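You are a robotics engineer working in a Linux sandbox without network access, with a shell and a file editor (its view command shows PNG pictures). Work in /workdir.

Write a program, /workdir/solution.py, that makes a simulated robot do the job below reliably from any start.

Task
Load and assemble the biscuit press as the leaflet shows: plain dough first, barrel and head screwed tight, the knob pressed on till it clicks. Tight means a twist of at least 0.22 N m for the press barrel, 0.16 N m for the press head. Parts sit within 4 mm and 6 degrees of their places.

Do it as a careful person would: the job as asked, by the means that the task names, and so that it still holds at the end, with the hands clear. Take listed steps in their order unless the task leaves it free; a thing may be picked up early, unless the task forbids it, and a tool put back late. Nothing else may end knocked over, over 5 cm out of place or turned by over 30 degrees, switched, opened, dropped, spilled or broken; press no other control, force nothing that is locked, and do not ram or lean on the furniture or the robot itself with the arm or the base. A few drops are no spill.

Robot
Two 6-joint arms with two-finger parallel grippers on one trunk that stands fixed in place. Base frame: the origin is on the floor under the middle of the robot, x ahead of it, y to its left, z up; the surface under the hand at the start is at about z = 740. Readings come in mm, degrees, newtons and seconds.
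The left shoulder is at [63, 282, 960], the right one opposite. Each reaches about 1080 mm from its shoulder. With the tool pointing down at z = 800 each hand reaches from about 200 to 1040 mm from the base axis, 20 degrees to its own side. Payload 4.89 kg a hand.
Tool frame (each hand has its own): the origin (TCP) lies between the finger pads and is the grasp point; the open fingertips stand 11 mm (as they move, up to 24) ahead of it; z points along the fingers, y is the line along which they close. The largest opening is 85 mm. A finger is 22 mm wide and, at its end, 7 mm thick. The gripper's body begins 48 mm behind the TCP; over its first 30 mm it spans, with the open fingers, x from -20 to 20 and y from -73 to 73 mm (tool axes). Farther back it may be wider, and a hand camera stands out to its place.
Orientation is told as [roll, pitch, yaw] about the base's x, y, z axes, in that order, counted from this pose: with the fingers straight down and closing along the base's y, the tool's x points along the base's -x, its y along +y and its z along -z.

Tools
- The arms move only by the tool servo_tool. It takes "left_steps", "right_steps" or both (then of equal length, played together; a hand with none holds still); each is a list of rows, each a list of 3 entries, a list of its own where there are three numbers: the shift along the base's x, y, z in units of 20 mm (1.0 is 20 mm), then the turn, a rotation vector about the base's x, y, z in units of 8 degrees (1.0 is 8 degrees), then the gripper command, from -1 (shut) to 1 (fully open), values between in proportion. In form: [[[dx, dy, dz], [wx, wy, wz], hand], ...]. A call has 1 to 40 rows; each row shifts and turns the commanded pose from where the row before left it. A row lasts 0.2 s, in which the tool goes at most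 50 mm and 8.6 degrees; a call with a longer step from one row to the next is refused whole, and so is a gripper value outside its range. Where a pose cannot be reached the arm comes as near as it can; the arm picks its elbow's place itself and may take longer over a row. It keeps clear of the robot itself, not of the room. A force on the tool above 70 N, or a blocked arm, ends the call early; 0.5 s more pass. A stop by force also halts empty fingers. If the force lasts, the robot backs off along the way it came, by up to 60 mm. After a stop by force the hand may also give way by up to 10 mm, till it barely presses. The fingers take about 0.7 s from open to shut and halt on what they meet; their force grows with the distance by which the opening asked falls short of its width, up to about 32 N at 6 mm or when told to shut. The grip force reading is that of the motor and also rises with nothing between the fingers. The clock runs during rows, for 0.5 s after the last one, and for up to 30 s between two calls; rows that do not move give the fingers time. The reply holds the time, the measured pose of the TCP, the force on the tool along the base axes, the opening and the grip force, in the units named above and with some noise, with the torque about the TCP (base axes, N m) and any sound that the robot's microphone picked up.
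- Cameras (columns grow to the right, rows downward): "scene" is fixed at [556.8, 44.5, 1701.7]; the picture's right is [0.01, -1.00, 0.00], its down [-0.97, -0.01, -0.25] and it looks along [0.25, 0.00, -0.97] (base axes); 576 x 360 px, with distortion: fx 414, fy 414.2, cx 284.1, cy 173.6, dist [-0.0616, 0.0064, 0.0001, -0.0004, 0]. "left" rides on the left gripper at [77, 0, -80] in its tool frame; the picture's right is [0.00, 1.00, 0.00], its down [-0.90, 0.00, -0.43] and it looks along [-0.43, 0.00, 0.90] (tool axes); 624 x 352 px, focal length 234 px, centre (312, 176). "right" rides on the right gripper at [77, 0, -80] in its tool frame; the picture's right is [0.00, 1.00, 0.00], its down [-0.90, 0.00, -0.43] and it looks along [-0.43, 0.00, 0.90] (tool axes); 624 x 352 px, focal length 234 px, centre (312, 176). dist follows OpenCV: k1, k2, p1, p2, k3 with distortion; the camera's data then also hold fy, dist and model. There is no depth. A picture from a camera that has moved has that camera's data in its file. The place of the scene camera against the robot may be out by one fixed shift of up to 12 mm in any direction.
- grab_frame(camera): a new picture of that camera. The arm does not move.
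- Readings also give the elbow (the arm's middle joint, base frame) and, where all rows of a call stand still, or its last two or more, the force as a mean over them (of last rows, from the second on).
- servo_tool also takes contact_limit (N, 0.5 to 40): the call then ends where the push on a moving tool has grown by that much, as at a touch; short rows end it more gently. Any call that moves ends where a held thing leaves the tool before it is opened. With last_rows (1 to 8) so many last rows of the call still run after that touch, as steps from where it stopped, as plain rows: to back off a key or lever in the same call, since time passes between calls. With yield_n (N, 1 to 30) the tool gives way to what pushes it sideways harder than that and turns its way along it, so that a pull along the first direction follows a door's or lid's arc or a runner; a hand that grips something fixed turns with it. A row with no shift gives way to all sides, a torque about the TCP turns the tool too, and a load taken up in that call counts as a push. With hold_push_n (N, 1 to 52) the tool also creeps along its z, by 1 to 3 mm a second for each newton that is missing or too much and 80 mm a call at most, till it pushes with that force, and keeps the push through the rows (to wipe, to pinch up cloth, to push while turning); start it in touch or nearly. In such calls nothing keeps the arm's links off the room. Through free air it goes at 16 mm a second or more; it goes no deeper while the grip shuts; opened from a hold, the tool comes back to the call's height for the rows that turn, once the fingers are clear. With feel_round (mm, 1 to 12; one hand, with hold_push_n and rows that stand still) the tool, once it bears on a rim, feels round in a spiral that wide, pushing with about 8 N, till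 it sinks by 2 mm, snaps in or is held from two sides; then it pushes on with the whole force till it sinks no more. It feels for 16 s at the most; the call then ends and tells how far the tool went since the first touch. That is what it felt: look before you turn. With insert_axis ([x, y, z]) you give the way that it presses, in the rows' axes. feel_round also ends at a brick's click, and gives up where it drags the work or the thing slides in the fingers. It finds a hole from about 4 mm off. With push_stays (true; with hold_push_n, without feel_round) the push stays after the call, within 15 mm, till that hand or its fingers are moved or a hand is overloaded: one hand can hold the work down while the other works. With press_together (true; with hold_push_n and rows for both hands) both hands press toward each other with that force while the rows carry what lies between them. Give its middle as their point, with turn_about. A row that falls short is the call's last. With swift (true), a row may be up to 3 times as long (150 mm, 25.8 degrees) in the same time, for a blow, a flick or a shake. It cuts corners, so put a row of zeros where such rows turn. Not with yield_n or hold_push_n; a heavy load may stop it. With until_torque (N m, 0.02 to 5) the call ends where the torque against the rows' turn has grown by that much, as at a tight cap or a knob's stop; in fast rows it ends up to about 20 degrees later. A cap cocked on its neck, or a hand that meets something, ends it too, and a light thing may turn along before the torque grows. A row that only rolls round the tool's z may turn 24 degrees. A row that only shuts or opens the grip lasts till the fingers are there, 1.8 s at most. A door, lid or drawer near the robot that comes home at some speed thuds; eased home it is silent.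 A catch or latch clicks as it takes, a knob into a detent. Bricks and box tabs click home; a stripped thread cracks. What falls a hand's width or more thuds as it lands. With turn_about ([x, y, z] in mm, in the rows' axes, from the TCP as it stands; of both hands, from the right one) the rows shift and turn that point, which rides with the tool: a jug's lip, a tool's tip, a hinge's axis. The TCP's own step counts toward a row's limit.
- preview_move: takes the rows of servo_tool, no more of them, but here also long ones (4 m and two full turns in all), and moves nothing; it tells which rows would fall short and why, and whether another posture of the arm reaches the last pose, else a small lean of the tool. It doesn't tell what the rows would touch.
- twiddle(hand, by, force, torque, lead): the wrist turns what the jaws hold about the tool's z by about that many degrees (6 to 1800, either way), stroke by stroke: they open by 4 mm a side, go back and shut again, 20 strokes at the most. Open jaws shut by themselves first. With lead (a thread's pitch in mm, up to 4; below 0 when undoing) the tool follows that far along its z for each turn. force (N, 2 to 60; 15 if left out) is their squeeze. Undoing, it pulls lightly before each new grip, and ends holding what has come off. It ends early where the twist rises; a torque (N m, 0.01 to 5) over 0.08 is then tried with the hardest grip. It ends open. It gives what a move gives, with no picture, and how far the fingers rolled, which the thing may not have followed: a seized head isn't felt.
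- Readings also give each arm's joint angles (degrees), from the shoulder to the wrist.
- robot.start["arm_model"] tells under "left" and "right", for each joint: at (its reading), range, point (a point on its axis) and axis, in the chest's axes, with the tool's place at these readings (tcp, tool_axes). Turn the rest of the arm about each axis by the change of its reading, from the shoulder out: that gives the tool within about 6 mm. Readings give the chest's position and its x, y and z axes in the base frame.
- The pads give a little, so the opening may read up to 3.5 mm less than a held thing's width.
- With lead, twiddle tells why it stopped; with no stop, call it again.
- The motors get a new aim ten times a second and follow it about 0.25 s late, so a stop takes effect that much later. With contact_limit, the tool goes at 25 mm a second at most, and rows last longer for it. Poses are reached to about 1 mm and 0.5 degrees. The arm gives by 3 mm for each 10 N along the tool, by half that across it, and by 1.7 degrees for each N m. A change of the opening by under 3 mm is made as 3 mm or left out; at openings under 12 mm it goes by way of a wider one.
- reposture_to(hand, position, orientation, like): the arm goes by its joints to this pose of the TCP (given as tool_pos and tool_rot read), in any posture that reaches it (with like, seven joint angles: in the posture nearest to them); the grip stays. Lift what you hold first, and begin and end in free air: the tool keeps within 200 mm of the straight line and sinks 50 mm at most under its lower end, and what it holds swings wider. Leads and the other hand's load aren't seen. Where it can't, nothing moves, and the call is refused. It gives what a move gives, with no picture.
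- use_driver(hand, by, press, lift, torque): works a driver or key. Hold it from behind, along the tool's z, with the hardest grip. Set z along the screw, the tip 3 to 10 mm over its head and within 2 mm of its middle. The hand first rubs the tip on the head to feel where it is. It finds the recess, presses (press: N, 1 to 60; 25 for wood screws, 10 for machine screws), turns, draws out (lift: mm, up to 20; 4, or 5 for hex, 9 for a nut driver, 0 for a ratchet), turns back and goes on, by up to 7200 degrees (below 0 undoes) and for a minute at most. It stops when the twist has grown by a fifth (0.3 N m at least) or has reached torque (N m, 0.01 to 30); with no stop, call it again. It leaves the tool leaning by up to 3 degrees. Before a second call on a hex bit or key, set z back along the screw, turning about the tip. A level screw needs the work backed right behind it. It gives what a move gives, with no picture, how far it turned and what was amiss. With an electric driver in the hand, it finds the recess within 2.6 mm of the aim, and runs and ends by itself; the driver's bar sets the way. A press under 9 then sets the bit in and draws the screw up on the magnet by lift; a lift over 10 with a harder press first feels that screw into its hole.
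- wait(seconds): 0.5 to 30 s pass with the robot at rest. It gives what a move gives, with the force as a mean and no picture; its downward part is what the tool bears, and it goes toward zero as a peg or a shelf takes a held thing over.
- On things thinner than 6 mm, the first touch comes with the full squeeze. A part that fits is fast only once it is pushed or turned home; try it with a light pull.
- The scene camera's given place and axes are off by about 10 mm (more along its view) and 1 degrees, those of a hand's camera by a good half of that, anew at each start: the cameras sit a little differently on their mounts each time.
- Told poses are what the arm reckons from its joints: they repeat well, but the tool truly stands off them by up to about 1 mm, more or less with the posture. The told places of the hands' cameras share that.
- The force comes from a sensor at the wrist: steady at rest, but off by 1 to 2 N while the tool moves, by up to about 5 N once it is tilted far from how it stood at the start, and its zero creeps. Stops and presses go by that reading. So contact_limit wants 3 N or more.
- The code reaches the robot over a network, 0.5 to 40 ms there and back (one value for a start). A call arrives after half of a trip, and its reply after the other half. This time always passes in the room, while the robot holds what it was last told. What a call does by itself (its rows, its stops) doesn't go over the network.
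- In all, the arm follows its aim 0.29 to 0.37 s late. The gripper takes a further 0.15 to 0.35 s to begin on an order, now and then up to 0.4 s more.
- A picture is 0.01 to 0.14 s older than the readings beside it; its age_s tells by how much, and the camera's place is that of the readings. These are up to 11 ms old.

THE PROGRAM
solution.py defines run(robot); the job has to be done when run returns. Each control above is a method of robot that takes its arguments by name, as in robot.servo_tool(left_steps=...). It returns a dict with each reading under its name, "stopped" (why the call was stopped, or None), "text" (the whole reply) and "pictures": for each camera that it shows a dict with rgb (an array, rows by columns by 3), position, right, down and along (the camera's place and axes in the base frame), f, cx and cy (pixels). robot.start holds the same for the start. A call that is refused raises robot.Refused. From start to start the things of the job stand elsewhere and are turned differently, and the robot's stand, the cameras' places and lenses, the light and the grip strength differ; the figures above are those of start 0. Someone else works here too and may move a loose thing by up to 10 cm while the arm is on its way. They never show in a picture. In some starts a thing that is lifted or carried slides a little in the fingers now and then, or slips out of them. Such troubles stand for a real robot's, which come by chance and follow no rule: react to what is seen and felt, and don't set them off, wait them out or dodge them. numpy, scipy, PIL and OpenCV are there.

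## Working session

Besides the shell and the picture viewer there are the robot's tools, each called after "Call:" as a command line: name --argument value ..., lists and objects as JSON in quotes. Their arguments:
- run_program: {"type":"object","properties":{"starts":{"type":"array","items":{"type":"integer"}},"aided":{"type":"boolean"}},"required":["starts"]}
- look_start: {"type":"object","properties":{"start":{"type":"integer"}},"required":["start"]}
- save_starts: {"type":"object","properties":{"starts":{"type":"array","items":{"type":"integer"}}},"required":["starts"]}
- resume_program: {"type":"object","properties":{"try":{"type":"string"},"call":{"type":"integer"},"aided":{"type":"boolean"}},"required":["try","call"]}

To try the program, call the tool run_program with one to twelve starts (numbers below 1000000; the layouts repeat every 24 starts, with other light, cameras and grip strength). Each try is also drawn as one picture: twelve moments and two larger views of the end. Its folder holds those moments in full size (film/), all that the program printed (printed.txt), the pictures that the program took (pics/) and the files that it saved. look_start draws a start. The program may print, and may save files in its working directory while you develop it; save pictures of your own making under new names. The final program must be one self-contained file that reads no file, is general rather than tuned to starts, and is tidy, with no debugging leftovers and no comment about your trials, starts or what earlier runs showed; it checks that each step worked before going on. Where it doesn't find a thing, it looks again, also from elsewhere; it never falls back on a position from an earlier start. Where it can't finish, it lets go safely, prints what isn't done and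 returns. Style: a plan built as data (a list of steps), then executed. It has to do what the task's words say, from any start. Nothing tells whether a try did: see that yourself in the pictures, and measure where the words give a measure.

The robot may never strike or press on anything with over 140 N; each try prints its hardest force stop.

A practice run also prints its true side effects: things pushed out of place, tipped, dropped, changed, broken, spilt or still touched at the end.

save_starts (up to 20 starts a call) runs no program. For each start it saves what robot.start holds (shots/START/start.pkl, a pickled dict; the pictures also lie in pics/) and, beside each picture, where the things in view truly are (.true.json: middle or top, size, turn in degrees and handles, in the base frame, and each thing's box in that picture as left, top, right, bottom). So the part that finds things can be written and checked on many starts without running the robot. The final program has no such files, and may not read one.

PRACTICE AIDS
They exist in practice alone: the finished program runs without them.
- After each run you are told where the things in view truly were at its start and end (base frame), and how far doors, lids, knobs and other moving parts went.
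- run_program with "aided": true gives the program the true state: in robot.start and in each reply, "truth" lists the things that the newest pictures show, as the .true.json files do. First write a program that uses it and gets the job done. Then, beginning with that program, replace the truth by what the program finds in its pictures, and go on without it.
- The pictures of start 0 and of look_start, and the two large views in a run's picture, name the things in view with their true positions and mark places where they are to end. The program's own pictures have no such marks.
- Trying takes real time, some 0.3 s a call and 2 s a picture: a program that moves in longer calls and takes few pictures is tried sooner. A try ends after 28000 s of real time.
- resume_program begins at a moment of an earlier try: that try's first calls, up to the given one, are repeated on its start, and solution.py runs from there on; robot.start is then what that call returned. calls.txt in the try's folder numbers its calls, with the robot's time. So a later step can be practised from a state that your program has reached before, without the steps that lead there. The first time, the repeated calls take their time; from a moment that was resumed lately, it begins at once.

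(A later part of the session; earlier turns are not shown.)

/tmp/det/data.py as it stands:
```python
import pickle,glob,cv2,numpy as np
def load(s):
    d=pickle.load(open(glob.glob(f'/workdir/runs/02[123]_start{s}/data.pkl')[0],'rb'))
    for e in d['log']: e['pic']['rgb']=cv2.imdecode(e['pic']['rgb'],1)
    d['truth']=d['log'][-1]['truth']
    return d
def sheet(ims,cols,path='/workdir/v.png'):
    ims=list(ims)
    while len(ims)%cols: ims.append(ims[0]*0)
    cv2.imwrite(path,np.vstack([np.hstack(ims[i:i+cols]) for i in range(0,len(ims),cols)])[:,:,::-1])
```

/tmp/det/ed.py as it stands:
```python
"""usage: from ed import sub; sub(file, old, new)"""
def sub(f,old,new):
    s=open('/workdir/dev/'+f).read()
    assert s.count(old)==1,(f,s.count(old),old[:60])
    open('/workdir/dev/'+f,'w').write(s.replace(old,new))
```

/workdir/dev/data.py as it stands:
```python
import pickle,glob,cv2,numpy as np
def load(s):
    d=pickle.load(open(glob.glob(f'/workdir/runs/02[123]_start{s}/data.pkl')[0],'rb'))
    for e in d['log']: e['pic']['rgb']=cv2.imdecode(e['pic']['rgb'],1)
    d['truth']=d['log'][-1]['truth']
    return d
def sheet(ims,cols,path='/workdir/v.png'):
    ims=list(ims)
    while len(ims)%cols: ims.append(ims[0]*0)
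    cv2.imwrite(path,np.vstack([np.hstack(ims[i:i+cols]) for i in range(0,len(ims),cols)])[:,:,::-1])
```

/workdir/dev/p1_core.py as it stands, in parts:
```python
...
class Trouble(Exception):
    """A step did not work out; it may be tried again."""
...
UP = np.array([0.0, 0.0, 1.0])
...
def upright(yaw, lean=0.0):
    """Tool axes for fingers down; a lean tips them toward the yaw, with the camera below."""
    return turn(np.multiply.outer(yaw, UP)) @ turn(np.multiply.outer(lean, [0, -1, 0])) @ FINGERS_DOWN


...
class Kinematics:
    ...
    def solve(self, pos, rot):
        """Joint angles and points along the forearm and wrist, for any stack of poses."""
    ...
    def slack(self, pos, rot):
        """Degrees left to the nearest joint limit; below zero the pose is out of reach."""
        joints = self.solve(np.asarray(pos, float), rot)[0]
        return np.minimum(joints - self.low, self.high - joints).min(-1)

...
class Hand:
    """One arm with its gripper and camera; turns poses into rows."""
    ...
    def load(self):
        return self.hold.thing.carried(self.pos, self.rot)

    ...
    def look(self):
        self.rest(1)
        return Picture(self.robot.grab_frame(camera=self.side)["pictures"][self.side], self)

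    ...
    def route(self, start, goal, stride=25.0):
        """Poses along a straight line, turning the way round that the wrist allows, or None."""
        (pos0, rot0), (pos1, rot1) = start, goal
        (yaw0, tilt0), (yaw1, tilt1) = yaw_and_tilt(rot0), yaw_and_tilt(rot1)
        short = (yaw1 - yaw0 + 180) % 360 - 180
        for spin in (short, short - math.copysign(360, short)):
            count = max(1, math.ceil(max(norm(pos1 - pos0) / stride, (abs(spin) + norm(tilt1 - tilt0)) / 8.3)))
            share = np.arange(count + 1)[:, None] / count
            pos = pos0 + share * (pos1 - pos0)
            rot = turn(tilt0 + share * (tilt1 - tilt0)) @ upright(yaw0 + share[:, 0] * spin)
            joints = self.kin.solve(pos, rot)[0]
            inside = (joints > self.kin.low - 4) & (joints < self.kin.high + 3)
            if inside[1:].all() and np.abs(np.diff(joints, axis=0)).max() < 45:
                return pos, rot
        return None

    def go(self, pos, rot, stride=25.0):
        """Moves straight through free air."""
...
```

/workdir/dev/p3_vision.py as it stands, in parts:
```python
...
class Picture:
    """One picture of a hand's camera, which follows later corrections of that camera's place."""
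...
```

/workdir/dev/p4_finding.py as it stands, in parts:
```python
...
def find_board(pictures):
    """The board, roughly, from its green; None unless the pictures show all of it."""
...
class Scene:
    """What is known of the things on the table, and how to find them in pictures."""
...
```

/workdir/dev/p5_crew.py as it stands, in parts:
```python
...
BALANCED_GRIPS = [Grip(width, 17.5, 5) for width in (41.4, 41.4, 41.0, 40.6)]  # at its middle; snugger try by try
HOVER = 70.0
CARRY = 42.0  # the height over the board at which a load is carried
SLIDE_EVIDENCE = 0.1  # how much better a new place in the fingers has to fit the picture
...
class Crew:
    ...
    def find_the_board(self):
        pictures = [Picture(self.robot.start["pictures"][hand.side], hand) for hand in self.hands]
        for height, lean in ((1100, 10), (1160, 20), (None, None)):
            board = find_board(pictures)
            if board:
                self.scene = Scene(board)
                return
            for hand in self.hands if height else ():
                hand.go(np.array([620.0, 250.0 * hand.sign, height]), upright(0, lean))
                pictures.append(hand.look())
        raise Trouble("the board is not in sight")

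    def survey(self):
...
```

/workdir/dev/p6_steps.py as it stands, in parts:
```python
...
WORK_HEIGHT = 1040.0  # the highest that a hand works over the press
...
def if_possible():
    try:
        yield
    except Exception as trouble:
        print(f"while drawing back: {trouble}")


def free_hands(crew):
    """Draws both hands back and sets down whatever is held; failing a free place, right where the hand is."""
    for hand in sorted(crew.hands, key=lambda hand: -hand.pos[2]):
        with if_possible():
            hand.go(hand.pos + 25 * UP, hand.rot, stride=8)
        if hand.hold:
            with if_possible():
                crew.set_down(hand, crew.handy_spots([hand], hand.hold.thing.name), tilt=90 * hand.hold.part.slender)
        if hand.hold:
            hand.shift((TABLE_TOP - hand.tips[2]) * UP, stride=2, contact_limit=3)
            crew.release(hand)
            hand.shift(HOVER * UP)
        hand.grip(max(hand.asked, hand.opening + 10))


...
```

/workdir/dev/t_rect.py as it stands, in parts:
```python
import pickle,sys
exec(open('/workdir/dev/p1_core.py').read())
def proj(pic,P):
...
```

Call:
run_program --starts '[180,181,182,183,184,185,186,187,188,189,190,191]'

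```text
start 180: the program ran to its end; ended at 1210 s after 864 calls; force stops 0; side effects: none; picture: runs/101_start180/film.png
truly, at the start (base frame, mm): biscuit press foot middle [853.0, 38.0, 765.0], turned -92.0 degrees; star disc middle [901.0, 267.0, 793.0], turned -92.0 degrees; plain dough log middle [970.0, 71.0, 769.0], turned -71.0 degrees; cocoa dough log middle [772.0, -76.0, 769.0], turned -132.0 degrees; press piston middle [729.0, -156.0, 765.0], turned -141.0 degrees; press rod middle [898.0, 197.0, 813.0], turned -92.0 degrees; press barrel middle [817.0, 150.0, 802.0], turned -92.0 degrees; press head middle [727.0, 61.0, 765.0], turned -88.0 degrees; press knob middle [908.0, -244.0, 752.0], turned -98.0 degrees
truly, at the end (base frame, mm): biscuit press foot middle [755.0, 29.0, 765.0], turned -117.0 degrees; press piston middle [755.0, 29.0, 853.0], turned -141.0 degrees; press rod middle [755.0, 29.0, 907.0], turned -91.0 degrees; press barrel middle [755.0, 29.0, 820.0], turned 23.0 degrees; press head middle [755.0, 29.0, 874.0], turned 39.0 degrees; press knob middle [755.0, 29.0, 963.0], turned -51.0 degrees; door middle [250.0, 722.0, 999.0], turned to 0.0 degrees (shut 0.0, open 100.0)
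truly, parts that move: door turns from 0 (shut) to 100 (open) degrees: 0 at the start, 0 to 0 on the way, 0 at the end
done: stand the foot within reach
done: lay the disc in the foot
done: screw the barrel on
barrel tightened with 0.33 N m
done: tighten the barrel
done: load the plain dough
done: load the cocoa dough
done: put the piston in
screw the head on: the head is not between the fingers
done: screw the head on
head tightened with 0.27 N m
done: tighten the head
done: put the rod in
done: press the knob on

start 181: the program ran to its end; ended at 1116 s after 767 calls; force stops 0; side effects: none; picture: runs/101_start181/film.png
truly, at the start (base frame, mm): biscuit press foot middle [865.0, 72.0, 765.0], turned -99.0 degrees; star disc middle [879.0, 311.0, 793.0], turned -91.0 degrees; plain dough log middle [701.0, 310.0, 769.0], turned -153.0 degrees; cocoa dough log middle [768.0, -148.0, 769.0], turned -119.0 degrees; press piston middle [705.0, 85.0, 765.0], turned -128.0 degrees; press rod middle [878.0, 241.0, 813.0], turned -91.0 degrees; press barrel middle [797.0, 193.0, 802.0], turned -91.0 degrees; press head middle [930.0, -154.0, 765.0], turned 114.0 degrees; press knob middle [845.0, -80.0, 764.0], turned -178.0 degrees; green prep board middle [835.0, 122.0, 746.0], turned -91.0 degrees; beech holder middle [879.0, 281.0, 772.0], turned -91.0 degrees
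truly, at the end (base frame, mm): biscuit press foot middle [770.0, 0.0, 765.0], turned -106.0 degrees; press piston middle [770.0, 0.0, 853.0], turned -123.0 degrees; press rod middle [770.0, 1.0, 907.0], turned -92.0 degrees; press barrel middle [770.0, 0.0, 820.0], turned 40.0 degrees; press head middle [770.0, 0.0, 874.0], turned -46.0 degrees; press knob middle [769.0, 1.0, 963.0], turned -62.0 degrees
truly, parts that move: door turns from 0 (shut) to 100 (open) degrees: 0 at the start, 0 to 0 on the way, 0 at the end
done: stand the foot within reach
done: lay the disc in the foot
done: screw the barrel on
barrel tightened with 0.40 N m
done: tighten the barrel
done: load the plain dough
done: load the cocoa dough
done: put the piston in
done: screw the head on
head tightened with 0.32 N m
done: tighten the head
done: put the rod in
done: press the knob on

start 182: the program ran to its end; ended at 1104 s after 761 calls; force stops 0; side effects: none; picture: runs/101_start182/film.png
truly, at the start (base frame, mm): biscuit press foot middle [843.0, 39.0, 765.0], turned 40.0 degrees; star disc middle [840.0, 270.0, 793.0], turned -89.0 degrees; plain dough log middle [686.0, 238.0, 769.0], turned 89.0 degrees; cocoa dough log middle [670.0, -147.0, 769.0], turned 65.0 degrees; press piston middle [896.0, -193.0, 765.0], turned 92.0 degrees; press rod middle [841.0, 201.0, 813.0], turned -89.0 degrees; press barrel middle [762.0, 149.0, 802.0], turned -89.0 degrees; press head middle [670.0, 78.0, 765.0], turned 168.0 degrees; press knob middle [865.0, -121.0, 764.0], turned -118.0 degrees
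truly, at the end (base frame, mm): biscuit press foot middle [767.0, 4.0, 765.0], turned 38.0 degrees; press piston middle [767.0, 5.0, 853.0], turned 95.0 degrees; press rod middle [766.0, 5.0, 907.0], turned -90.0 degrees; press barrel middle [767.0, 4.0, 820.0], turned 49.0 degrees; press head middle [767.0, 4.0, 874.0], turned -41.0 degrees; press knob middle [766.0, 5.0, 963.0], turned -5.0 degrees
truly, parts that move: door turns from 0 (shut) to 100 (open) degrees: 0 at the start, 0 to 0 on the way, 0 at the end
done: stand the foot within reach
done: lay the disc in the foot
done: screw the barrel on
barrel tightened with 0.34 N m
done: tighten the barrel
done: load the plain dough
done: load the cocoa dough
done: put the piston in
done: screw the head on
head tightened with 0.27 N m
done: tighten the head
done: put the rod in
done: press the knob on

start 183: the program ran to its end; ended at 1513 s after 1012 calls; force stops 0; side effects: none; picture: runs/101_start183/film.png
truly, at the start (base frame, mm): biscuit press foot middle [860.0, -76.0, 765.0], turned -87.0 degrees; star disc middle [889.0, 156.0, 793.0], turned -87.0 degrees; plain dough log middle [811.0, 242.0, 769.0], turned 59.0 degrees; cocoa dough log middle [941.0, -34.0, 769.0], turned -8.0 degrees; press piston middle [770.0, -207.0, 765.0], turned 9.0 degrees; press rod middle [892.0, 86.0, 813.0], turned -87.0 degrees; press barrel middle [819.0, 16.0, 776.0], turned 28.0 degrees; press head middle [746.0, -110.0, 765.0], turned -172.0 degrees; press knob middle [871.0, -269.0, 764.0], turned 29.0 degrees; beech holder middle [890.0, 126.0, 772.0], turned -87.0 degrees
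truly, at the end (base frame, mm): biscuit press foot middle [759.0, 14.0, 765.0], turned -86.0 degrees; press rod middle [759.0, 14.0, 907.0], turned -87.0 degrees; press barrel middle [759.0, 14.0, 820.0], turned -71.0 degrees; press head middle [759.0, 14.0, 874.0], turned 28.0 degrees; press knob middle [758.0, 15.0, 963.0], turned -85.0 degrees; door lever middle [539.0, 622.0, 1021.0], turned to -0.0 degrees (shut 0.0, open 40.0); door middle [250.0, 622.0, 999.0], turned to 0.0 degrees (shut 0.0, open 100.0)
truly, parts that move: door lever turns from 0 (shut) to 40 (open) degrees: -0 at the start, -0 to -0 on the way, -0 at the end; door turns from 0 (shut) to 100 (open) degrees: 0 at the start, 0 to 0 on the way, 0 at the end
done: stand the foot within reach
done: lay the disc in the foot
screw the barrel on: the barrel takes no thread
done: screw the barrel on
barrel tightened with 0.39 N m
done: tighten the barrel
done: load the plain dough
done: load the cocoa dough
done: put the piston in
done: screw the head on
head tightened with 0.29 N m
done: tighten the head
done: put the rod in
done: press the knob on

start 184: the program ran to its end; ended at 1451 s after 1015 calls; force stops 0; side effects: none; picture: runs/101_start184/film.png
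truly, at the start (base frame, mm): biscuit press foot middle [833.0, 12.0, 765.0], turned 94.0 degrees; star disc middle [832.0, 237.0, 793.0], turned -90.0 degrees; plain dough log middle [681.0, -32.0, 769.0], turned 32.0 degrees; cocoa dough log middle [885.0, -299.0, 759.0], turned -160.0 degrees; press piston middle [757.0, -266.0, 760.0], turned -120.0 degrees; press rod middle [832.0, 167.0, 813.0], turned -90.0 degrees; press barrel middle [752.0, 117.0, 802.0], turned -90.0 degrees; press head middle [915.0, 110.0, 765.0], turned 12.0 degrees; press knob middle [858.0, -199.0, 764.0], turned -145.0 degrees; beech holder middle [832.0, 207.0, 772.0], turned -90.0 degrees; green prep board middle [791.0, 47.0, 746.0], turned -90.0 degrees
truly, at the end (base frame, mm): biscuit press foot middle [779.0, 5.0, 765.0], turned 83.0 degrees; press piston middle [779.0, 5.0, 853.0], turned -74.0 degrees; press rod middle [779.0, 4.0, 907.0], turned -96.0 degrees; press barrel middle [779.0, 5.0, 820.0], turned 9.0 degrees; press head middle [779.0, 5.0, 874.0], turned 167.0 degrees; press knob middle [779.0, 4.0, 963.0], turned -30.0 degrees
truly, parts that move: door turns from 0 (shut) to 100 (open) degrees: 0 at the start, 0 to 0 on the way, 0 at the end
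done: stand the foot within reach
done: lay the disc in the foot
screw the barrel on: the barrel is not between the fingers
done: screw the barrel on
barrel tightened with 0.29 N m
done: tighten the barrel
done: load the plain dough
done: load the cocoa dough
put the piston in: the piston is not between the fingers
done: put the piston in
done: screw the head on
head tightened with 0.27 N m
done: tighten the head
done: put the rod in
done: press the knob on

start 185: the program ran to its end; ended at 1456 s after 1065 calls; force stops 0; side effects: none; picture: runs/101_start185/film.png
truly, at the start (base frame, mm): biscuit press foot middle [871.0, -3.0, 765.0], turned 1.0 degrees; star disc middle [868.0, 176.0, 793.0], turned -94.0 degrees; plain dough log middle [868.0, 267.0, 769.0], turned 6.0 degrees; cocoa dough log middle [741.0, -276.0, 769.0], turned 51.0 degrees; press piston middle [765.0, -97.0, 765.0], turned 33.0 degrees; press rod middle [863.0, 106.0, 813.0], turned -94.0 degrees; press barrel middle [770.0, 16.0, 776.0], turned 84.0 degrees; press head middle [887.0, -202.0, 765.0], turned 158.0 degrees; press knob middle [856.0, -279.0, 764.0], turned -64.0 degrees; beech holder middle [866.0, 146.0, 772.0], turned -94.0 degrees; door lever middle [489.0, 622.0, 1021.0], turned to -0.0 degrees (shut 0.0, open 40.0); green prep board middle [814.0, -11.0, 746.0], turned -94.0 degrees
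truly, at the end (base frame, mm): biscuit press foot middle [718.0, 2.0, 765.0], turned -12.0 degrees; press rod middle [718.0, 2.0, 907.0], turned -94.0 degrees; press barrel middle [718.0, 2.0, 820.0], turned 31.0 degrees; press head middle [718.0, 2.0, 874.0], turned -19.0 degrees; press knob middle [718.0, 2.0, 963.0], turned -177.0 degrees; door lever middle [489.0, 622.0, 1021.0], turned to -0.0 degrees (shut 0.0, open 40.0)
truly, parts that move: door lever turns from 0 (shut) to 40 (open) degrees: -0 at the start, -0 to -0 on the way, -0 at the end; door turns from 0 (shut) to 100 (open) degrees: 0 at the start, 0 to 0 on the way, 0 at the end
done: stand the foot within reach
done: lay the disc in the foot
screw the barrel on: the barrel takes no thread
done: screw the barrel on
barrel tightened with 0.34 N m
done: tighten the barrel
done: load the plain dough
done: load the cocoa dough
done: put the piston in
done: screw the head on
head tightened with 0.29 N m
done: tighten the head
done: put the rod in
done: press the knob on

start 186: the program ran to its end; ended at 1156 s after 841 calls; force stops 0; side effects: none; picture: runs/101_start186/film.png
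truly, at the start (base frame, mm): biscuit press foot middle [867.0, 66.0, 765.0], turned 171.0 degrees; star disc middle [867.0, 275.0, 793.0], turned -93.0 degrees; plain dough log middle [689.0, 199.0, 769.0], turned 94.0 degrees; cocoa dough log middle [683.0, 54.0, 769.0], turned 54.0 degrees; press piston middle [895.0, -154.0, 765.0], turned -164.0 degrees; press rod middle [863.0, 205.0, 813.0], turned -93.0 degrees; press barrel middle [781.0, 159.0, 802.0], turned -93.0 degrees; press head middle [726.0, -37.0, 765.0], turned 67.0 degrees; press knob middle [835.0, -174.0, 764.0], turned -93.0 degrees; beech holder middle [865.0, 245.0, 772.0], turned -93.0 degrees
truly, at the end (base frame, mm): biscuit press foot middle [775.0, 1.0, 765.0], turned 158.0 degrees; press piston middle [776.0, 1.0, 853.0], turned -160.0 degrees; press rod middle [775.0, 1.0, 907.0], turned -92.0 degrees; press barrel middle [775.0, 1.0, 820.0], turned 33.0 degrees; press head middle [775.0, 1.0, 874.0], turned -92.0 degrees; press knob middle [775.0, 1.0, 963.0], turned 15.0 degrees
truly, parts that move: door turns from 0 (shut) to 100 (open) degrees: 0 at the start, 0 to 0 on the way, 0 at the end
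done: stand the foot within reach
done: lay the disc in the foot
done: screw the barrel on
barrel tightened with 0.43 N m
done: tighten the barrel
done: load the plain dough
done: load the cocoa dough
done: put the piston in
done: screw the head on
head tightened with 0.28 N m
done: tighten the head
done: put the rod in
done: press the knob on

start 187: the program ran to its end; ended at 44 s after 38 calls; force stops 0; side effects: none; picture: runs/101_start187/film.png
truly, at the start (base frame, mm): biscuit press foot middle [904.0, -91.0, 765.0], turned -89.0 degrees; star disc middle [895.0, 185.0, 793.0], turned -90.0 degrees; plain dough log middle [782.0, 191.0, 769.0], turned 99.0 degrees; cocoa dough log middle [968.0, 75.0, 769.0], turned -58.0 degrees; press piston middle [751.0, -317.0, 760.0], turned -109.0 degrees; press rod middle [895.0, 115.0, 813.0], turned -90.0 degrees; press barrel middle [815.0, 65.0, 802.0], turned -90.0 degrees; press head middle [722.0, -90.0, 765.0], turned -1.0 degrees; press knob middle [918.0, -232.0, 764.0], turned 5.0 degrees; door middle [250.0, 622.0, 999.0], turned to 0.0 degrees (shut 0.0, open 100.0)
truly, at the end (base frame, mm): biscuit press foot middle [904.0, -91.0, 765.0], turned -89.0 degrees; star disc middle [895.0, 185.0, 793.0], turned -90.0 degrees; plain dough log middle [782.0, 191.0, 769.0], turned 99.0 degrees; cocoa dough log middle [968.0, 75.0, 769.0], turned -58.0 degrees; press piston middle [751.0, -317.0, 760.0], turned -109.0 degrees; press rod middle [895.0, 115.0, 813.0], turned -90.0 degrees; press barrel middle [815.0, 65.0, 802.0], turned -90.0 degrees; press head middle [722.0, -90.0, 765.0], turned -1.0 degrees; press knob middle [918.0, -232.0, 764.0], turned 5.0 degrees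; door middle [250.0, 622.0, 999.0], turned to 0.0 degrees (shut 0.0, open 100.0)
truly, parts that move: door turns from 0 (shut) to 100 (open) degrees: 0 at the start, 0 to 0 on the way, 0 at the end
stand the foot within reach: the left hand has no free way to [ 500.  252. 1060.]
while drawing back: the left hand cannot reach [ 298.  506. 1071.]
stand the foot within reach: the left hand has no free way to [ 500.  252. 1060.]
while drawing back: the left hand cannot reach [ 298.  506. 1071.]
stand the foot within reach: the left hand has no free way to [ 500.  252. 1060.]
while drawing back: the left hand cannot reach [ 298.  506. 1071.]
stand the foot within reach: the left hand has no free way to [ 500.  252. 1060.]
while drawing back: the left hand cannot reach [ 298.  506. 1071.]
stand the foot within reach: the left hand has no free way to [ 500.  252. 1060.]
while drawing back: the left hand cannot reach [ 298.  506. 1071.]
stand the foot within reach: the left hand has no free way to [ 500.  252. 1060.]
while drawing back: the left hand cannot reach [ 298.  506. 1071.]
stand the foot within reach: the left hand has no free way to [ 500.  252. 1060.]
while drawing back: the left hand cannot reach [ 298.  506. 1071.]
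stand the foot within reach: the left hand has no free way to [ 500.  252. 1060.]
while drawing back: the left hand cannot reach [ 298.  506. 1071.]
stand the foot within reach: the left hand has no free way to [ 500.  252. 1060.]
while drawing back: the left hand cannot reach [ 298.  506. 1071.]
stand the foot within reach: the left hand has no free way to [ 500.  252. 1060.]
while drawing back: the left hand cannot reach [ 298.  506. 1071.]
stand the foot within reach: the left hand has no free way to [ 500.  252. 1060.]
while drawing back: the left hand cannot reach [ 298.  506. 1071.]
stand the foot within reach: the left hand has no free way to [ 500.  252. 1060.]
while drawing back: the left hand cannot reach [ 298.  506. 1071.]
NOT DONE: stand the foot within reach
NOT DONE: lay the disc in the foot
NOT DONE: screw the barrel on
NOT DONE: tighten the barrel
NOT DONE: load the plain dough
NOT DONE: load the cocoa dough
NOT DONE: put the piston in
NOT DONE: screw the head on
NOT DONE: tighten the head
NOT DONE: put the rod in
NOT DONE: press the knob on
while drawing back: the left hand has no free way to [ 500.  252. 1060.]

start 188: the program ran to its end; ended at 1836 s after 1301 calls; force stops 0; side effects: none; picture: runs/101_start188/film.png
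truly, at the start (base frame, mm): biscuit press foot middle [817.0, -41.0, 765.0], turned -4.0 degrees; star disc middle [887.0, 207.0, 793.0], turned -89.0 degrees; plain dough log middle [810.0, 251.0, 769.0], turned -127.0 degrees; cocoa dough log middle [737.0, -300.0, 764.0], turned -55.0 degrees; press piston middle [977.0, -111.0, 765.0], turned -82.0 degrees; press rod middle [888.0, 137.0, 813.0], turned -89.0 degrees; press barrel middle [851.0, 67.0, 776.0], turned 78.0 degrees; press head middle [729.0, 69.0, 765.0], turned -46.0 degrees; press knob middle [862.0, -311.0, 758.0], turned -5.0 degrees; beech holder middle [888.0, 177.0, 772.0], turned -89.0 degrees; green prep board middle [850.0, 17.0, 746.0], turned -89.0 degrees
truly, at the end (base frame, mm): biscuit press foot middle [752.0, -37.0, 765.0], turned -12.0 degrees; press piston middle [752.0, -37.0, 853.0], turned -69.0 degrees; press rod middle [752.0, -37.0, 907.0], turned -14.0 degrees; press barrel middle [752.0, -37.0, 820.0], turned 30.0 degrees; press head middle [752.0, -37.0, 874.0], turned 109.0 degrees; press knob middle [752.0, -37.0, 963.0], turned -126.0 degrees; door lever middle [539.0, 622.0, 1021.0], turned to -0.0 degrees (shut 0.0, open 40.0); door middle [250.0, 622.0, 999.0], turned to 0.0 degrees (shut 0.0, open 100.0)
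truly, parts that move: door turns from 0 (shut) to 100 (open) degrees: 0 at the start, 0 to 0 on the way, 0 at the end; door lever turns from 0 (shut) to 40 (open) degrees: -0 at the start, -0 to -0 on the way, -0 at the end
stand the foot within reach: the foot is no longer where it was seen
done: stand the foot within reach
done: lay the disc in the foot
screw the barrel on: the barrel takes no thread
done: screw the barrel on
barrel tightened with 0.35 N m
done: tighten the barrel
done: load the plain dough
done: load the cocoa dough
done: put the piston in
done: screw the head on
head tightened with 0.28 N m
done: tighten the head
done: put the rod in
done: press the knob on

start 189: the program ran to its end; ended at 1317 s after 899 calls; force stops 0; side effects: none; picture: runs/101_start189/film.png
truly, at the start (base frame, mm): biscuit press foot middle [878.0, -30.0, 765.0], turned -109.0 degrees; star disc middle [846.0, 186.0, 793.0], turned -90.0 degrees; plain dough log middle [758.0, 264.0, 769.0], turned -24.0 degrees; cocoa dough log middle [683.0, 23.0, 769.0], turned -51.0 degrees; press piston middle [799.0, -198.0, 765.0], turned 51.0 degrees; press rod middle [847.0, 116.0, 813.0], turned -90.0 degrees; press barrel middle [778.0, -55.0, 777.0], turned -4.0 degrees; press head middle [928.0, -212.0, 765.0], turned -52.0 degrees; press knob middle [851.0, -298.0, 764.0], turned 96.0 degrees; beech holder middle [846.0, 156.0, 772.0], turned -90.0 degrees; green prep board middle [807.0, -4.0, 746.0], turned -90.0 degrees
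truly, at the end (base frame, mm): biscuit press foot middle [711.0, 102.0, 765.0], turned -97.0 degrees; press rod middle [712.0, 102.0, 907.0], turned -80.0 degrees; press barrel middle [711.0, 102.0, 820.0], turned -132.0 degrees; press head middle [711.0, 102.0, 874.0], turned 159.0 degrees; press knob middle [712.0, 103.0, 963.0], turned -4.0 degrees; door lever middle [489.0, 622.0, 1021.0], turned to -0.0 degrees (shut 0.0, open 40.0)
truly, parts that move: door lever turns from 0 (shut) to 40 (open) degrees: -0 at the start, -0 to -0 on the way, -0 at the end; door turns from 0 (shut) to 100 (open) degrees: 0 at the start, 0 to 0 on the way, 0 at the end
done: stand the foot within reach
done: lay the disc in the foot
screw the barrel on: the barrel is not between the fingers
done: screw the barrel on
barrel tightened with 0.32 N m
done: tighten the barrel
done: load the plain dough
done: load the cocoa dough
done: put the piston in
done: screw the head on
head tightened with 0.23 N m
done: tighten the head
done: put the rod in
done: press the knob on

start 190: the program ran to its end; ended at 1381 s after 936 calls; force stops 0; side effects: none; picture: runs/101_start190/film.png
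truly, at the start (base frame, mm): biscuit press foot middle [814.0, 87.0, 765.0], turned -90.0 degrees; star disc middle [855.0, 317.0, 793.0], turned -90.0 degrees; plain dough log middle [957.0, 292.0, 769.0], turned -93.0 degrees; cocoa dough log middle [940.0, 110.0, 769.0], turned 139.0 degrees; press piston middle [736.0, -67.0, 765.0], turned -150.0 degrees; press rod middle [855.0, 247.0, 813.0], turned -90.0 degrees; press barrel middle [775.0, 197.0, 802.0], turned -90.0 degrees; press head middle [693.0, 16.0, 765.0], turned -116.0 degrees; press knob middle [823.0, -192.0, 752.0], turned 69.0 degrees; green prep board middle [814.0, 127.0, 746.0], turned -90.0 degrees; beech holder middle [855.0, 287.0, 772.0], turned -90.0 degrees
truly, at the end (base frame, mm): biscuit press foot middle [787.0, 2.0, 765.0], turned -105.0 degrees; press piston middle [787.0, 2.0, 853.0], turned -145.0 degrees; press rod middle [786.0, 2.0, 907.0], turned -94.0 degrees; press barrel middle [787.0, 2.0, 820.0], turned 35.0 degrees; press head middle [787.0, 2.0, 874.0], turned 73.0 degrees; press knob middle [786.0, 2.0, 963.0], turned 94.0 degrees
truly, parts that move: door turns from 0 (shut) to 100 (open) degrees: 0 at the start, 0 to 0 on the way, 0 at the end
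done: stand the foot within reach
done: lay the disc in the foot
done: screw the barrel on
barrel tightened with 0.39 N m
done: tighten the barrel
done: load the plain dough
done: load the cocoa dough
done: put the piston in
screw the head on: the head has shifted in the fingers
done: screw the head on
head tightened with 0.27 N m
done: tighten the head
put the rod in: the rod is not between the fingers
done: put the rod in
done: press the knob on

start 191: the program ran to its end; ended at 1444 s after 1006 calls; force stops 0; side effects: none; picture: runs/101_start191/film.png
truly, at the start (base frame, mm): biscuit press foot middle [806.0, 62.0, 765.0], turned -14.0 degrees; star disc middle [853.0, 329.0, 793.0], turned -88.0 degrees; plain dough log middle [726.0, 274.0, 769.0], turned -115.0 degrees; cocoa dough log middle [684.0, 167.0, 769.0], turned -105.0 degrees; press piston middle [688.0, -48.0, 765.0], turned 67.0 degrees; press rod middle [855.0, 259.0, 813.0], turned -88.0 degrees; press barrel middle [844.0, 184.0, 776.0], turned 92.0 degrees; press head middle [947.0, -117.0, 765.0], turned -121.0 degrees; press knob middle [815.0, -79.0, 764.0], turned 63.0 degrees
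truly, at the end (base frame, mm): biscuit press foot middle [748.0, 48.0, 765.0], turned -28.0 degrees; press piston middle [748.0, 48.0, 853.0], turned 81.0 degrees; press rod middle [748.0, 49.0, 907.0], turned -88.0 degrees; press barrel middle [748.0, 48.0, 820.0], turned -124.0 degrees; press head middle [748.0, 48.0, 874.0], turned 81.0 degrees; press knob middle [748.0, 49.0, 963.0], turned 133.0 degrees; door lever middle [489.0, 772.0, 1021.0], turned to -0.0 degrees (shut 0.0, open 40.0)
truly, parts that move: door lever turns from 0 (shut) to 40 (open) degrees: -0 at the start, -0 to -0 on the way, -0 at the end; door turns from 0 (shut) to 100 (open) degrees: 0 at the start, 0 to 0 on the way, 0 at the end
done: stand the foot within reach
done: lay the disc in the foot
screw the barrel on: the barrel takes no thread
done: screw the barrel on
barrel tightened with 0.34 N m
done: tighten the barrel
done: load the plain dough
done: load the cocoa dough
done: put the piston in
done: screw the head on
head tightened with 0.27 N m
done: tighten the head
done: put the rod in
done: press the knob on
```

```bash
cd /workdir/runs/101_start187; ls . pics; cut -c1-260 calls.txt | head -45
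```

```text
.:
calls.txt
film
film.png
pics
printed.txt
solution.py

pics:
000_left.json
000_left.png
000_right.json
000_right.png
000_scene.json
000_scene.png
1 1.1 s servo_tool
2 2.6 s servo_tool
3 3.5 s servo_tool
4 4.5 s servo_tool
5 5.9 s servo_tool
6 6.8 s servo_tool
7 8.4 s servo_tool
8 9.3 s servo_tool
9 10.2 s servo_tool
10 11.8 s servo_tool
11 12.7 s servo_tool
12 13.6 s servo_tool
13 15.2 s servo_tool
14 16.1 s servo_tool
15 17.0 s servo_tool
16 18.6 s servo_tool
17 19.4 s servo_tool
18 20.3 s servo_tool
19 21.9 s servo_tool
20 22.8 s servo_tool
21 23.7 s servo_tool
22 25.3 s servo_tool
23 26.2 s servo_tool
24 27.1 s servo_tool
25 28.7 s servo_tool
26 29.6 s servo_tool
27 30.5 s servo_tool
28 32.1 s servo_tool
29 33.0 s servo_tool
30 33.9 s servo_tool
31 35.5 s servo_tool
32 36.4 s servo_tool
33 37.2 s servo_tool
34 38.9 s servo_tool
35 39.7 s servo_tool
36 40.6 s servo_tool
37 42.1 s servo_tool
38 44.2 s servo_tool
```

View /workdir/runs/101_start187/film.png

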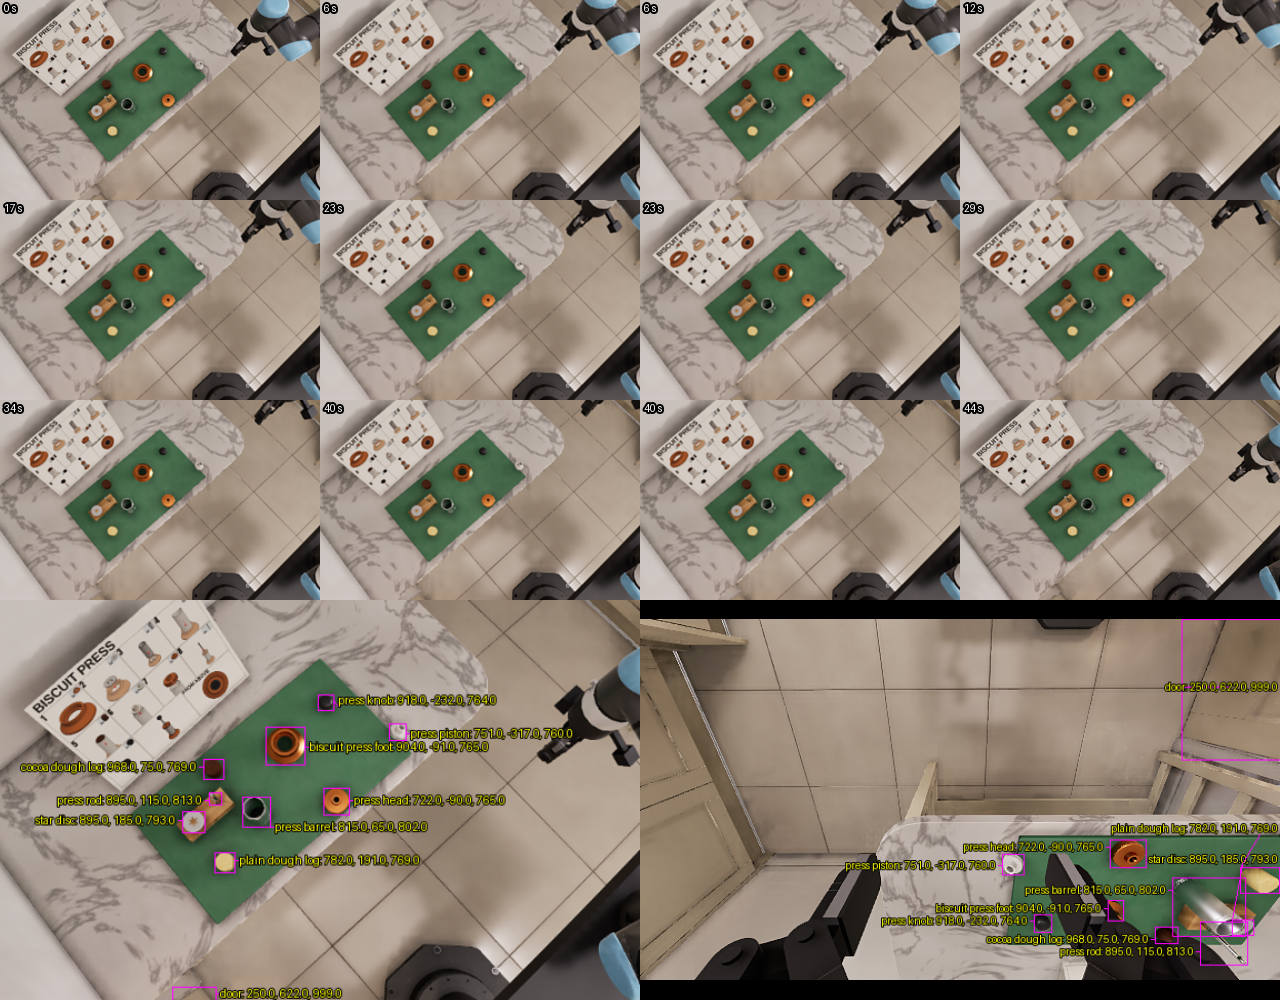

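Call:
save_starts --starts '[187]'

```text
shots/187: start.pkl, pics/000_scene.true.json, pics/000_right.true.json, pics/000_left.true.json
```

```bash
cd /workdir/dev; cat > /tmp/t.py <<'EOF'
from lib import *
import pickle,glob,os
fs=sorted(glob.glob('/workdir/shots/*/start.pkl'),key=lambda f:int(f.split('/')[-2]))
print(len(fs),[f.split('/')[-2] for f in fs])
st=pickle.load(open('/workdir/shots/187/start.pkl','rb'))
for s in('left','right'):
    h=Hand(types.SimpleNamespace(start=st),s)
    print(s,h.pos,st[s+'_tool_rot'],st[s+'_joint angles'],st[s+'_elbow'])
    print('  model',h.kin.solve(h.pos,h.rot)[0].round(1),'low',h.kin.low,'high',h.kin.high,'slack',h.kin.slack(h.pos,h.rot))
print(st['chest position'],st['chest axes'])
EOF
PYTHONPATH=.:$PYTHONPATH python /tmp/t.py; python - <<'EOF'
import json,glob,numpy as np
rows={}
for f in glob.glob('/workdir/runs/*_start*/pics/000_left.json'):
    s=int(f.split('_start')[1].split('/')[0])
    if s in rows: continue
    try:
        a=json.load(open(f)); b=json.load(open(f.replace('left.json','right.json')))
        rows[s]=(np.round(a['position']),np.round(b['position']))
    except Exception as e: pass
print(len(rows))
L=np.array([v[0] for v in rows.values()]); R=np.array([v[1] for v in rows.values()])
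print(L.min(0),L.max(0),R.min(0),R.max(0))
for s in sorted(rows):
    if s%24 in(19,) or rows[s][0][0]<330 or rows[s][1][0]<330: print(s,s%24,*rows[s])
EOF
```

```text
25 ['0', '1', '2', '3', '4', '5', '6', '7', '8', '9', '10', '11', '12', '13', '14', '15', '16', '17', '18', '19', '20', '21', '22', '23', '187']
left [ 298.   506.2 1045.6] [0.0, 0.0, 0.0] [-51.9, -40.7, 0.0, 129.9, 89.2, 90.0, -51.9] [-106.0, 198.0, 1282.1]
  model [-51.8 -40.7 129.9  89.2  90.  -51.8] low [ -30.  -91.   16.  -62.   12. -171.] high [166. 108. 160. 269. 137. 171.] slack -21.8417612961574
right [ 656.3 -408.  1015.8] [0.2, 0.1, -0.1] [-11.9, 14.5, 0.0, 92.3, 106.7, 89.9, -11.8] [166.0, -435.0, 1371.1]
  model [-11.9  14.5  92.3 106.7  89.8 -11.8] low [ -30.  -91.   16.  -62.   12. -171.] high [166. 108. 160. 269. 137. 171.] slack 18.093075967011025
[-0.2, -0.1, 959.9] [[1.0, 0.0, 0.0], [0.0, 1.0, 0.0], [0.0, 0.0, 1.0]]
135
[ 221.  128. 1075.] [ 615.  507. 1183.] [ 418. -439. 1075.] [ 639.  -86. 1184.]
19 19 [ 467.  131. 1114.] [ 555. -408. 1151.]
115 19 [ 540.  182. 1144.] [ 438. -302. 1126.]
139 19 [ 462.  155. 1162.] [ 517. -374. 1134.]
163 19 [ 571.  235. 1089.] [ 442. -286. 1140.]
187 19 [ 221.  507. 1125.] [ 580. -408. 1096.]
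259 19 [ 538.  186. 1076.] [ 615. -317. 1126.]
```

```bash
cd /workdir/dev; cat > /tmp/e.py <<'EOF'
from ed import sub
sub('p1_core.py', """            inside = (joints > self.kin.low - 4) & (joints < self.kin.high + 3)
            if inside[1:].all() and np.abs(np.diff(joints, axis=0)).max() < 45:
""", """            low = np.minimum(self.kin.low - 4, joints[0] - 0.1)  # an arm that is past a limit may come back
            high = np.maximum(self.kin.high + 3, joints[0] + 0.1)
            if ((joints > low) & (joints < high)).all() and np.abs(np.diff(joints, axis=0)).max() < 45:
""")
sub('p5_crew.py', """        pictures = [Picture(self.robot.start["pictures"][hand.side], hand) for hand in self.hands]
        for height, lean in ((1100, 10), (1160, 20), (None, None)):
            board = find_board(pictures)
            if board:
                self.scene = Scene(board)
                return
            for hand in self.hands if height else ():
                hand.go(np.array([620.0, 250.0 * hand.sign, height]), upright(0, lean))
                pictures.append(hand.look())
        raise Trouble("the board is not in sight")
""", """        \"\"\"Brings both hands to the front, wherever they begin, and looks for the board from high up.\"\"\"
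        pictures = []
        for ahead, aside, height, lean in LOOKOUTS:
            for hand in sorted(self.hands, key=lambda hand: abs(hand.pos[1])):
                hand.go(np.array([ahead, aside * hand.sign, height], float), upright(0, lean))
                pictures.append(hand.look())
            board = find_board(pictures)
            if board:
                self.scene = Scene(board)
                return
        raise Trouble("the board is not in sight")
""")
sub('p5_crew.py', """HOVER = 70.0
""", """LOOKOUTS = ((620, 250, 1060, 10), (620, 250, 1160, 20), (680, 200, 1100, 0))  # x, y to its own side, z, and lean
HOVER = 70.0
""")
sub('p6_steps.py', """        with if_possible():
            hand.go(hand.pos + 25 * UP, hand.rot, stride=8)
""", """        if hand.pos[2] < WORK_HEIGHT + 40:
            with if_possible():
                hand.go(hand.pos + 25 * UP, hand.rot, stride=8)
""")
EOF
PYTHONPATH=.:$PYTHONPATH python /tmp/e.py; grep -n "self.robot" p5_crew.py p6_steps.py x_debug.py x_stress.py | cut -c1-140; cat > /tmp/t.py <<'EOF'
from lib import *
import pickle,glob,json
st=pickle.load(open('/workdir/shots/187/start.pkl','rb'))
H={s:Hand(types.SimpleNamespace(start=st),s) for s in('left','right')}
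rows={}
for f in glob.glob('/workdir/runs/*_start*/pics/000_left.json'):
    s=int(f.split('_start')[1].split('/')[0])
    if s not in rows:
        rows[s]={k:np.array(json.load(open(f.replace('left.json',k+'.json')))['position'])+[77,0,-80] for k in H}
for k,h in H.items():
    P=np.array([r[k] for r in rows.values()]); print(k,np.sort(P[:,0])[[0,1,2,-1]].round(),np.sort(P[:,1])[[0,1,2,-3,-2,-1]].round(),np.sort(P[:,2])[[0,-1]].round())
    print(' slack',np.sort([h.kin.slack(p,upright(0)) for p in P])[:4].round())
    bad=0
    rng=np.random.default_rng(0); Q=np.c_[rng.uniform(200,750,400),h.sign*rng.uniform(60,700,400),rng.uniform(950,1150,400)]
    for p in [*P,*Q]:
        a,b,c,l=LOOKOUTS[0]
        if h.route((p,upright(0)),(np.array([a,b*h.sign,c],float),upright(0,l))) is None: bad+=1; print('  no route',p.round(),h.kin.solve(p,upright(0))[0].round())
    print(' bad',bad,[h.kin.slack(np.array([a,b*h.sign,c],float),upright(0,l)).round() for a,b,c,l in LOOKOUTS])
EOF
PYTHONPATH=.:$PYTHONPATH python /tmp/t.py 2>&1 | tail -40
```

```text
p5_crew.py:85:        self.robot = robot
left [298. 499. 502. 692.] [128. 131. 142. 469. 473. 507.] [ 995. 1103.]
 slack [-22.  11.  12.  16.]
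 bad 0 [np.float64(34.0), np.float64(34.0), np.float64(38.0)]
right [495. 496. 500. 716.] [-439. -439. -410.  -96.  -88.  -86.] [ 995. 1104.]
 slack [15. 15. 18. 18.]
 bad 0 [np.float64(34.0), np.float64(34.0), np.float64(38.0)]
```

```bash
cd /workdir/dev; grep -n "crew\.robot\|c\.robot" *.py | grep -v x_res | cut -c1-120; cat > /tmp/e.py <<'EOF'
from ed import sub
sub('p5_crew.py', "((620, 250, 1060, 10), (620, 250, 1160, 20), (680, 200, 1100, 0))", "((620, 250, 1100, 10), (620, 250, 1160, 20), (680, 200, 1060, 0))")
sub('p5_crew.py', """        self.robot = robot
        self.hands""", """        self.hands""")
EOF
PYTHONPATH=.:$PYTHONPATH python /tmp/e.py; timeout 250 python dry.py 19 8 | cut -c1-200; ./build.sh final; cp ../solution.py final_b.py.bak; awk 'length($0)>120' ../solution.py
```

```text
19 ok picks 11 foot 756,3 12s slack -3 hands (9, 'tighten the head')
8 ok picks 14 foot 752,-67 15s slack -4 hands (9, 'tighten the head') | screw the barrel on: the barrel takes no thread
2176 ../solution.py
```

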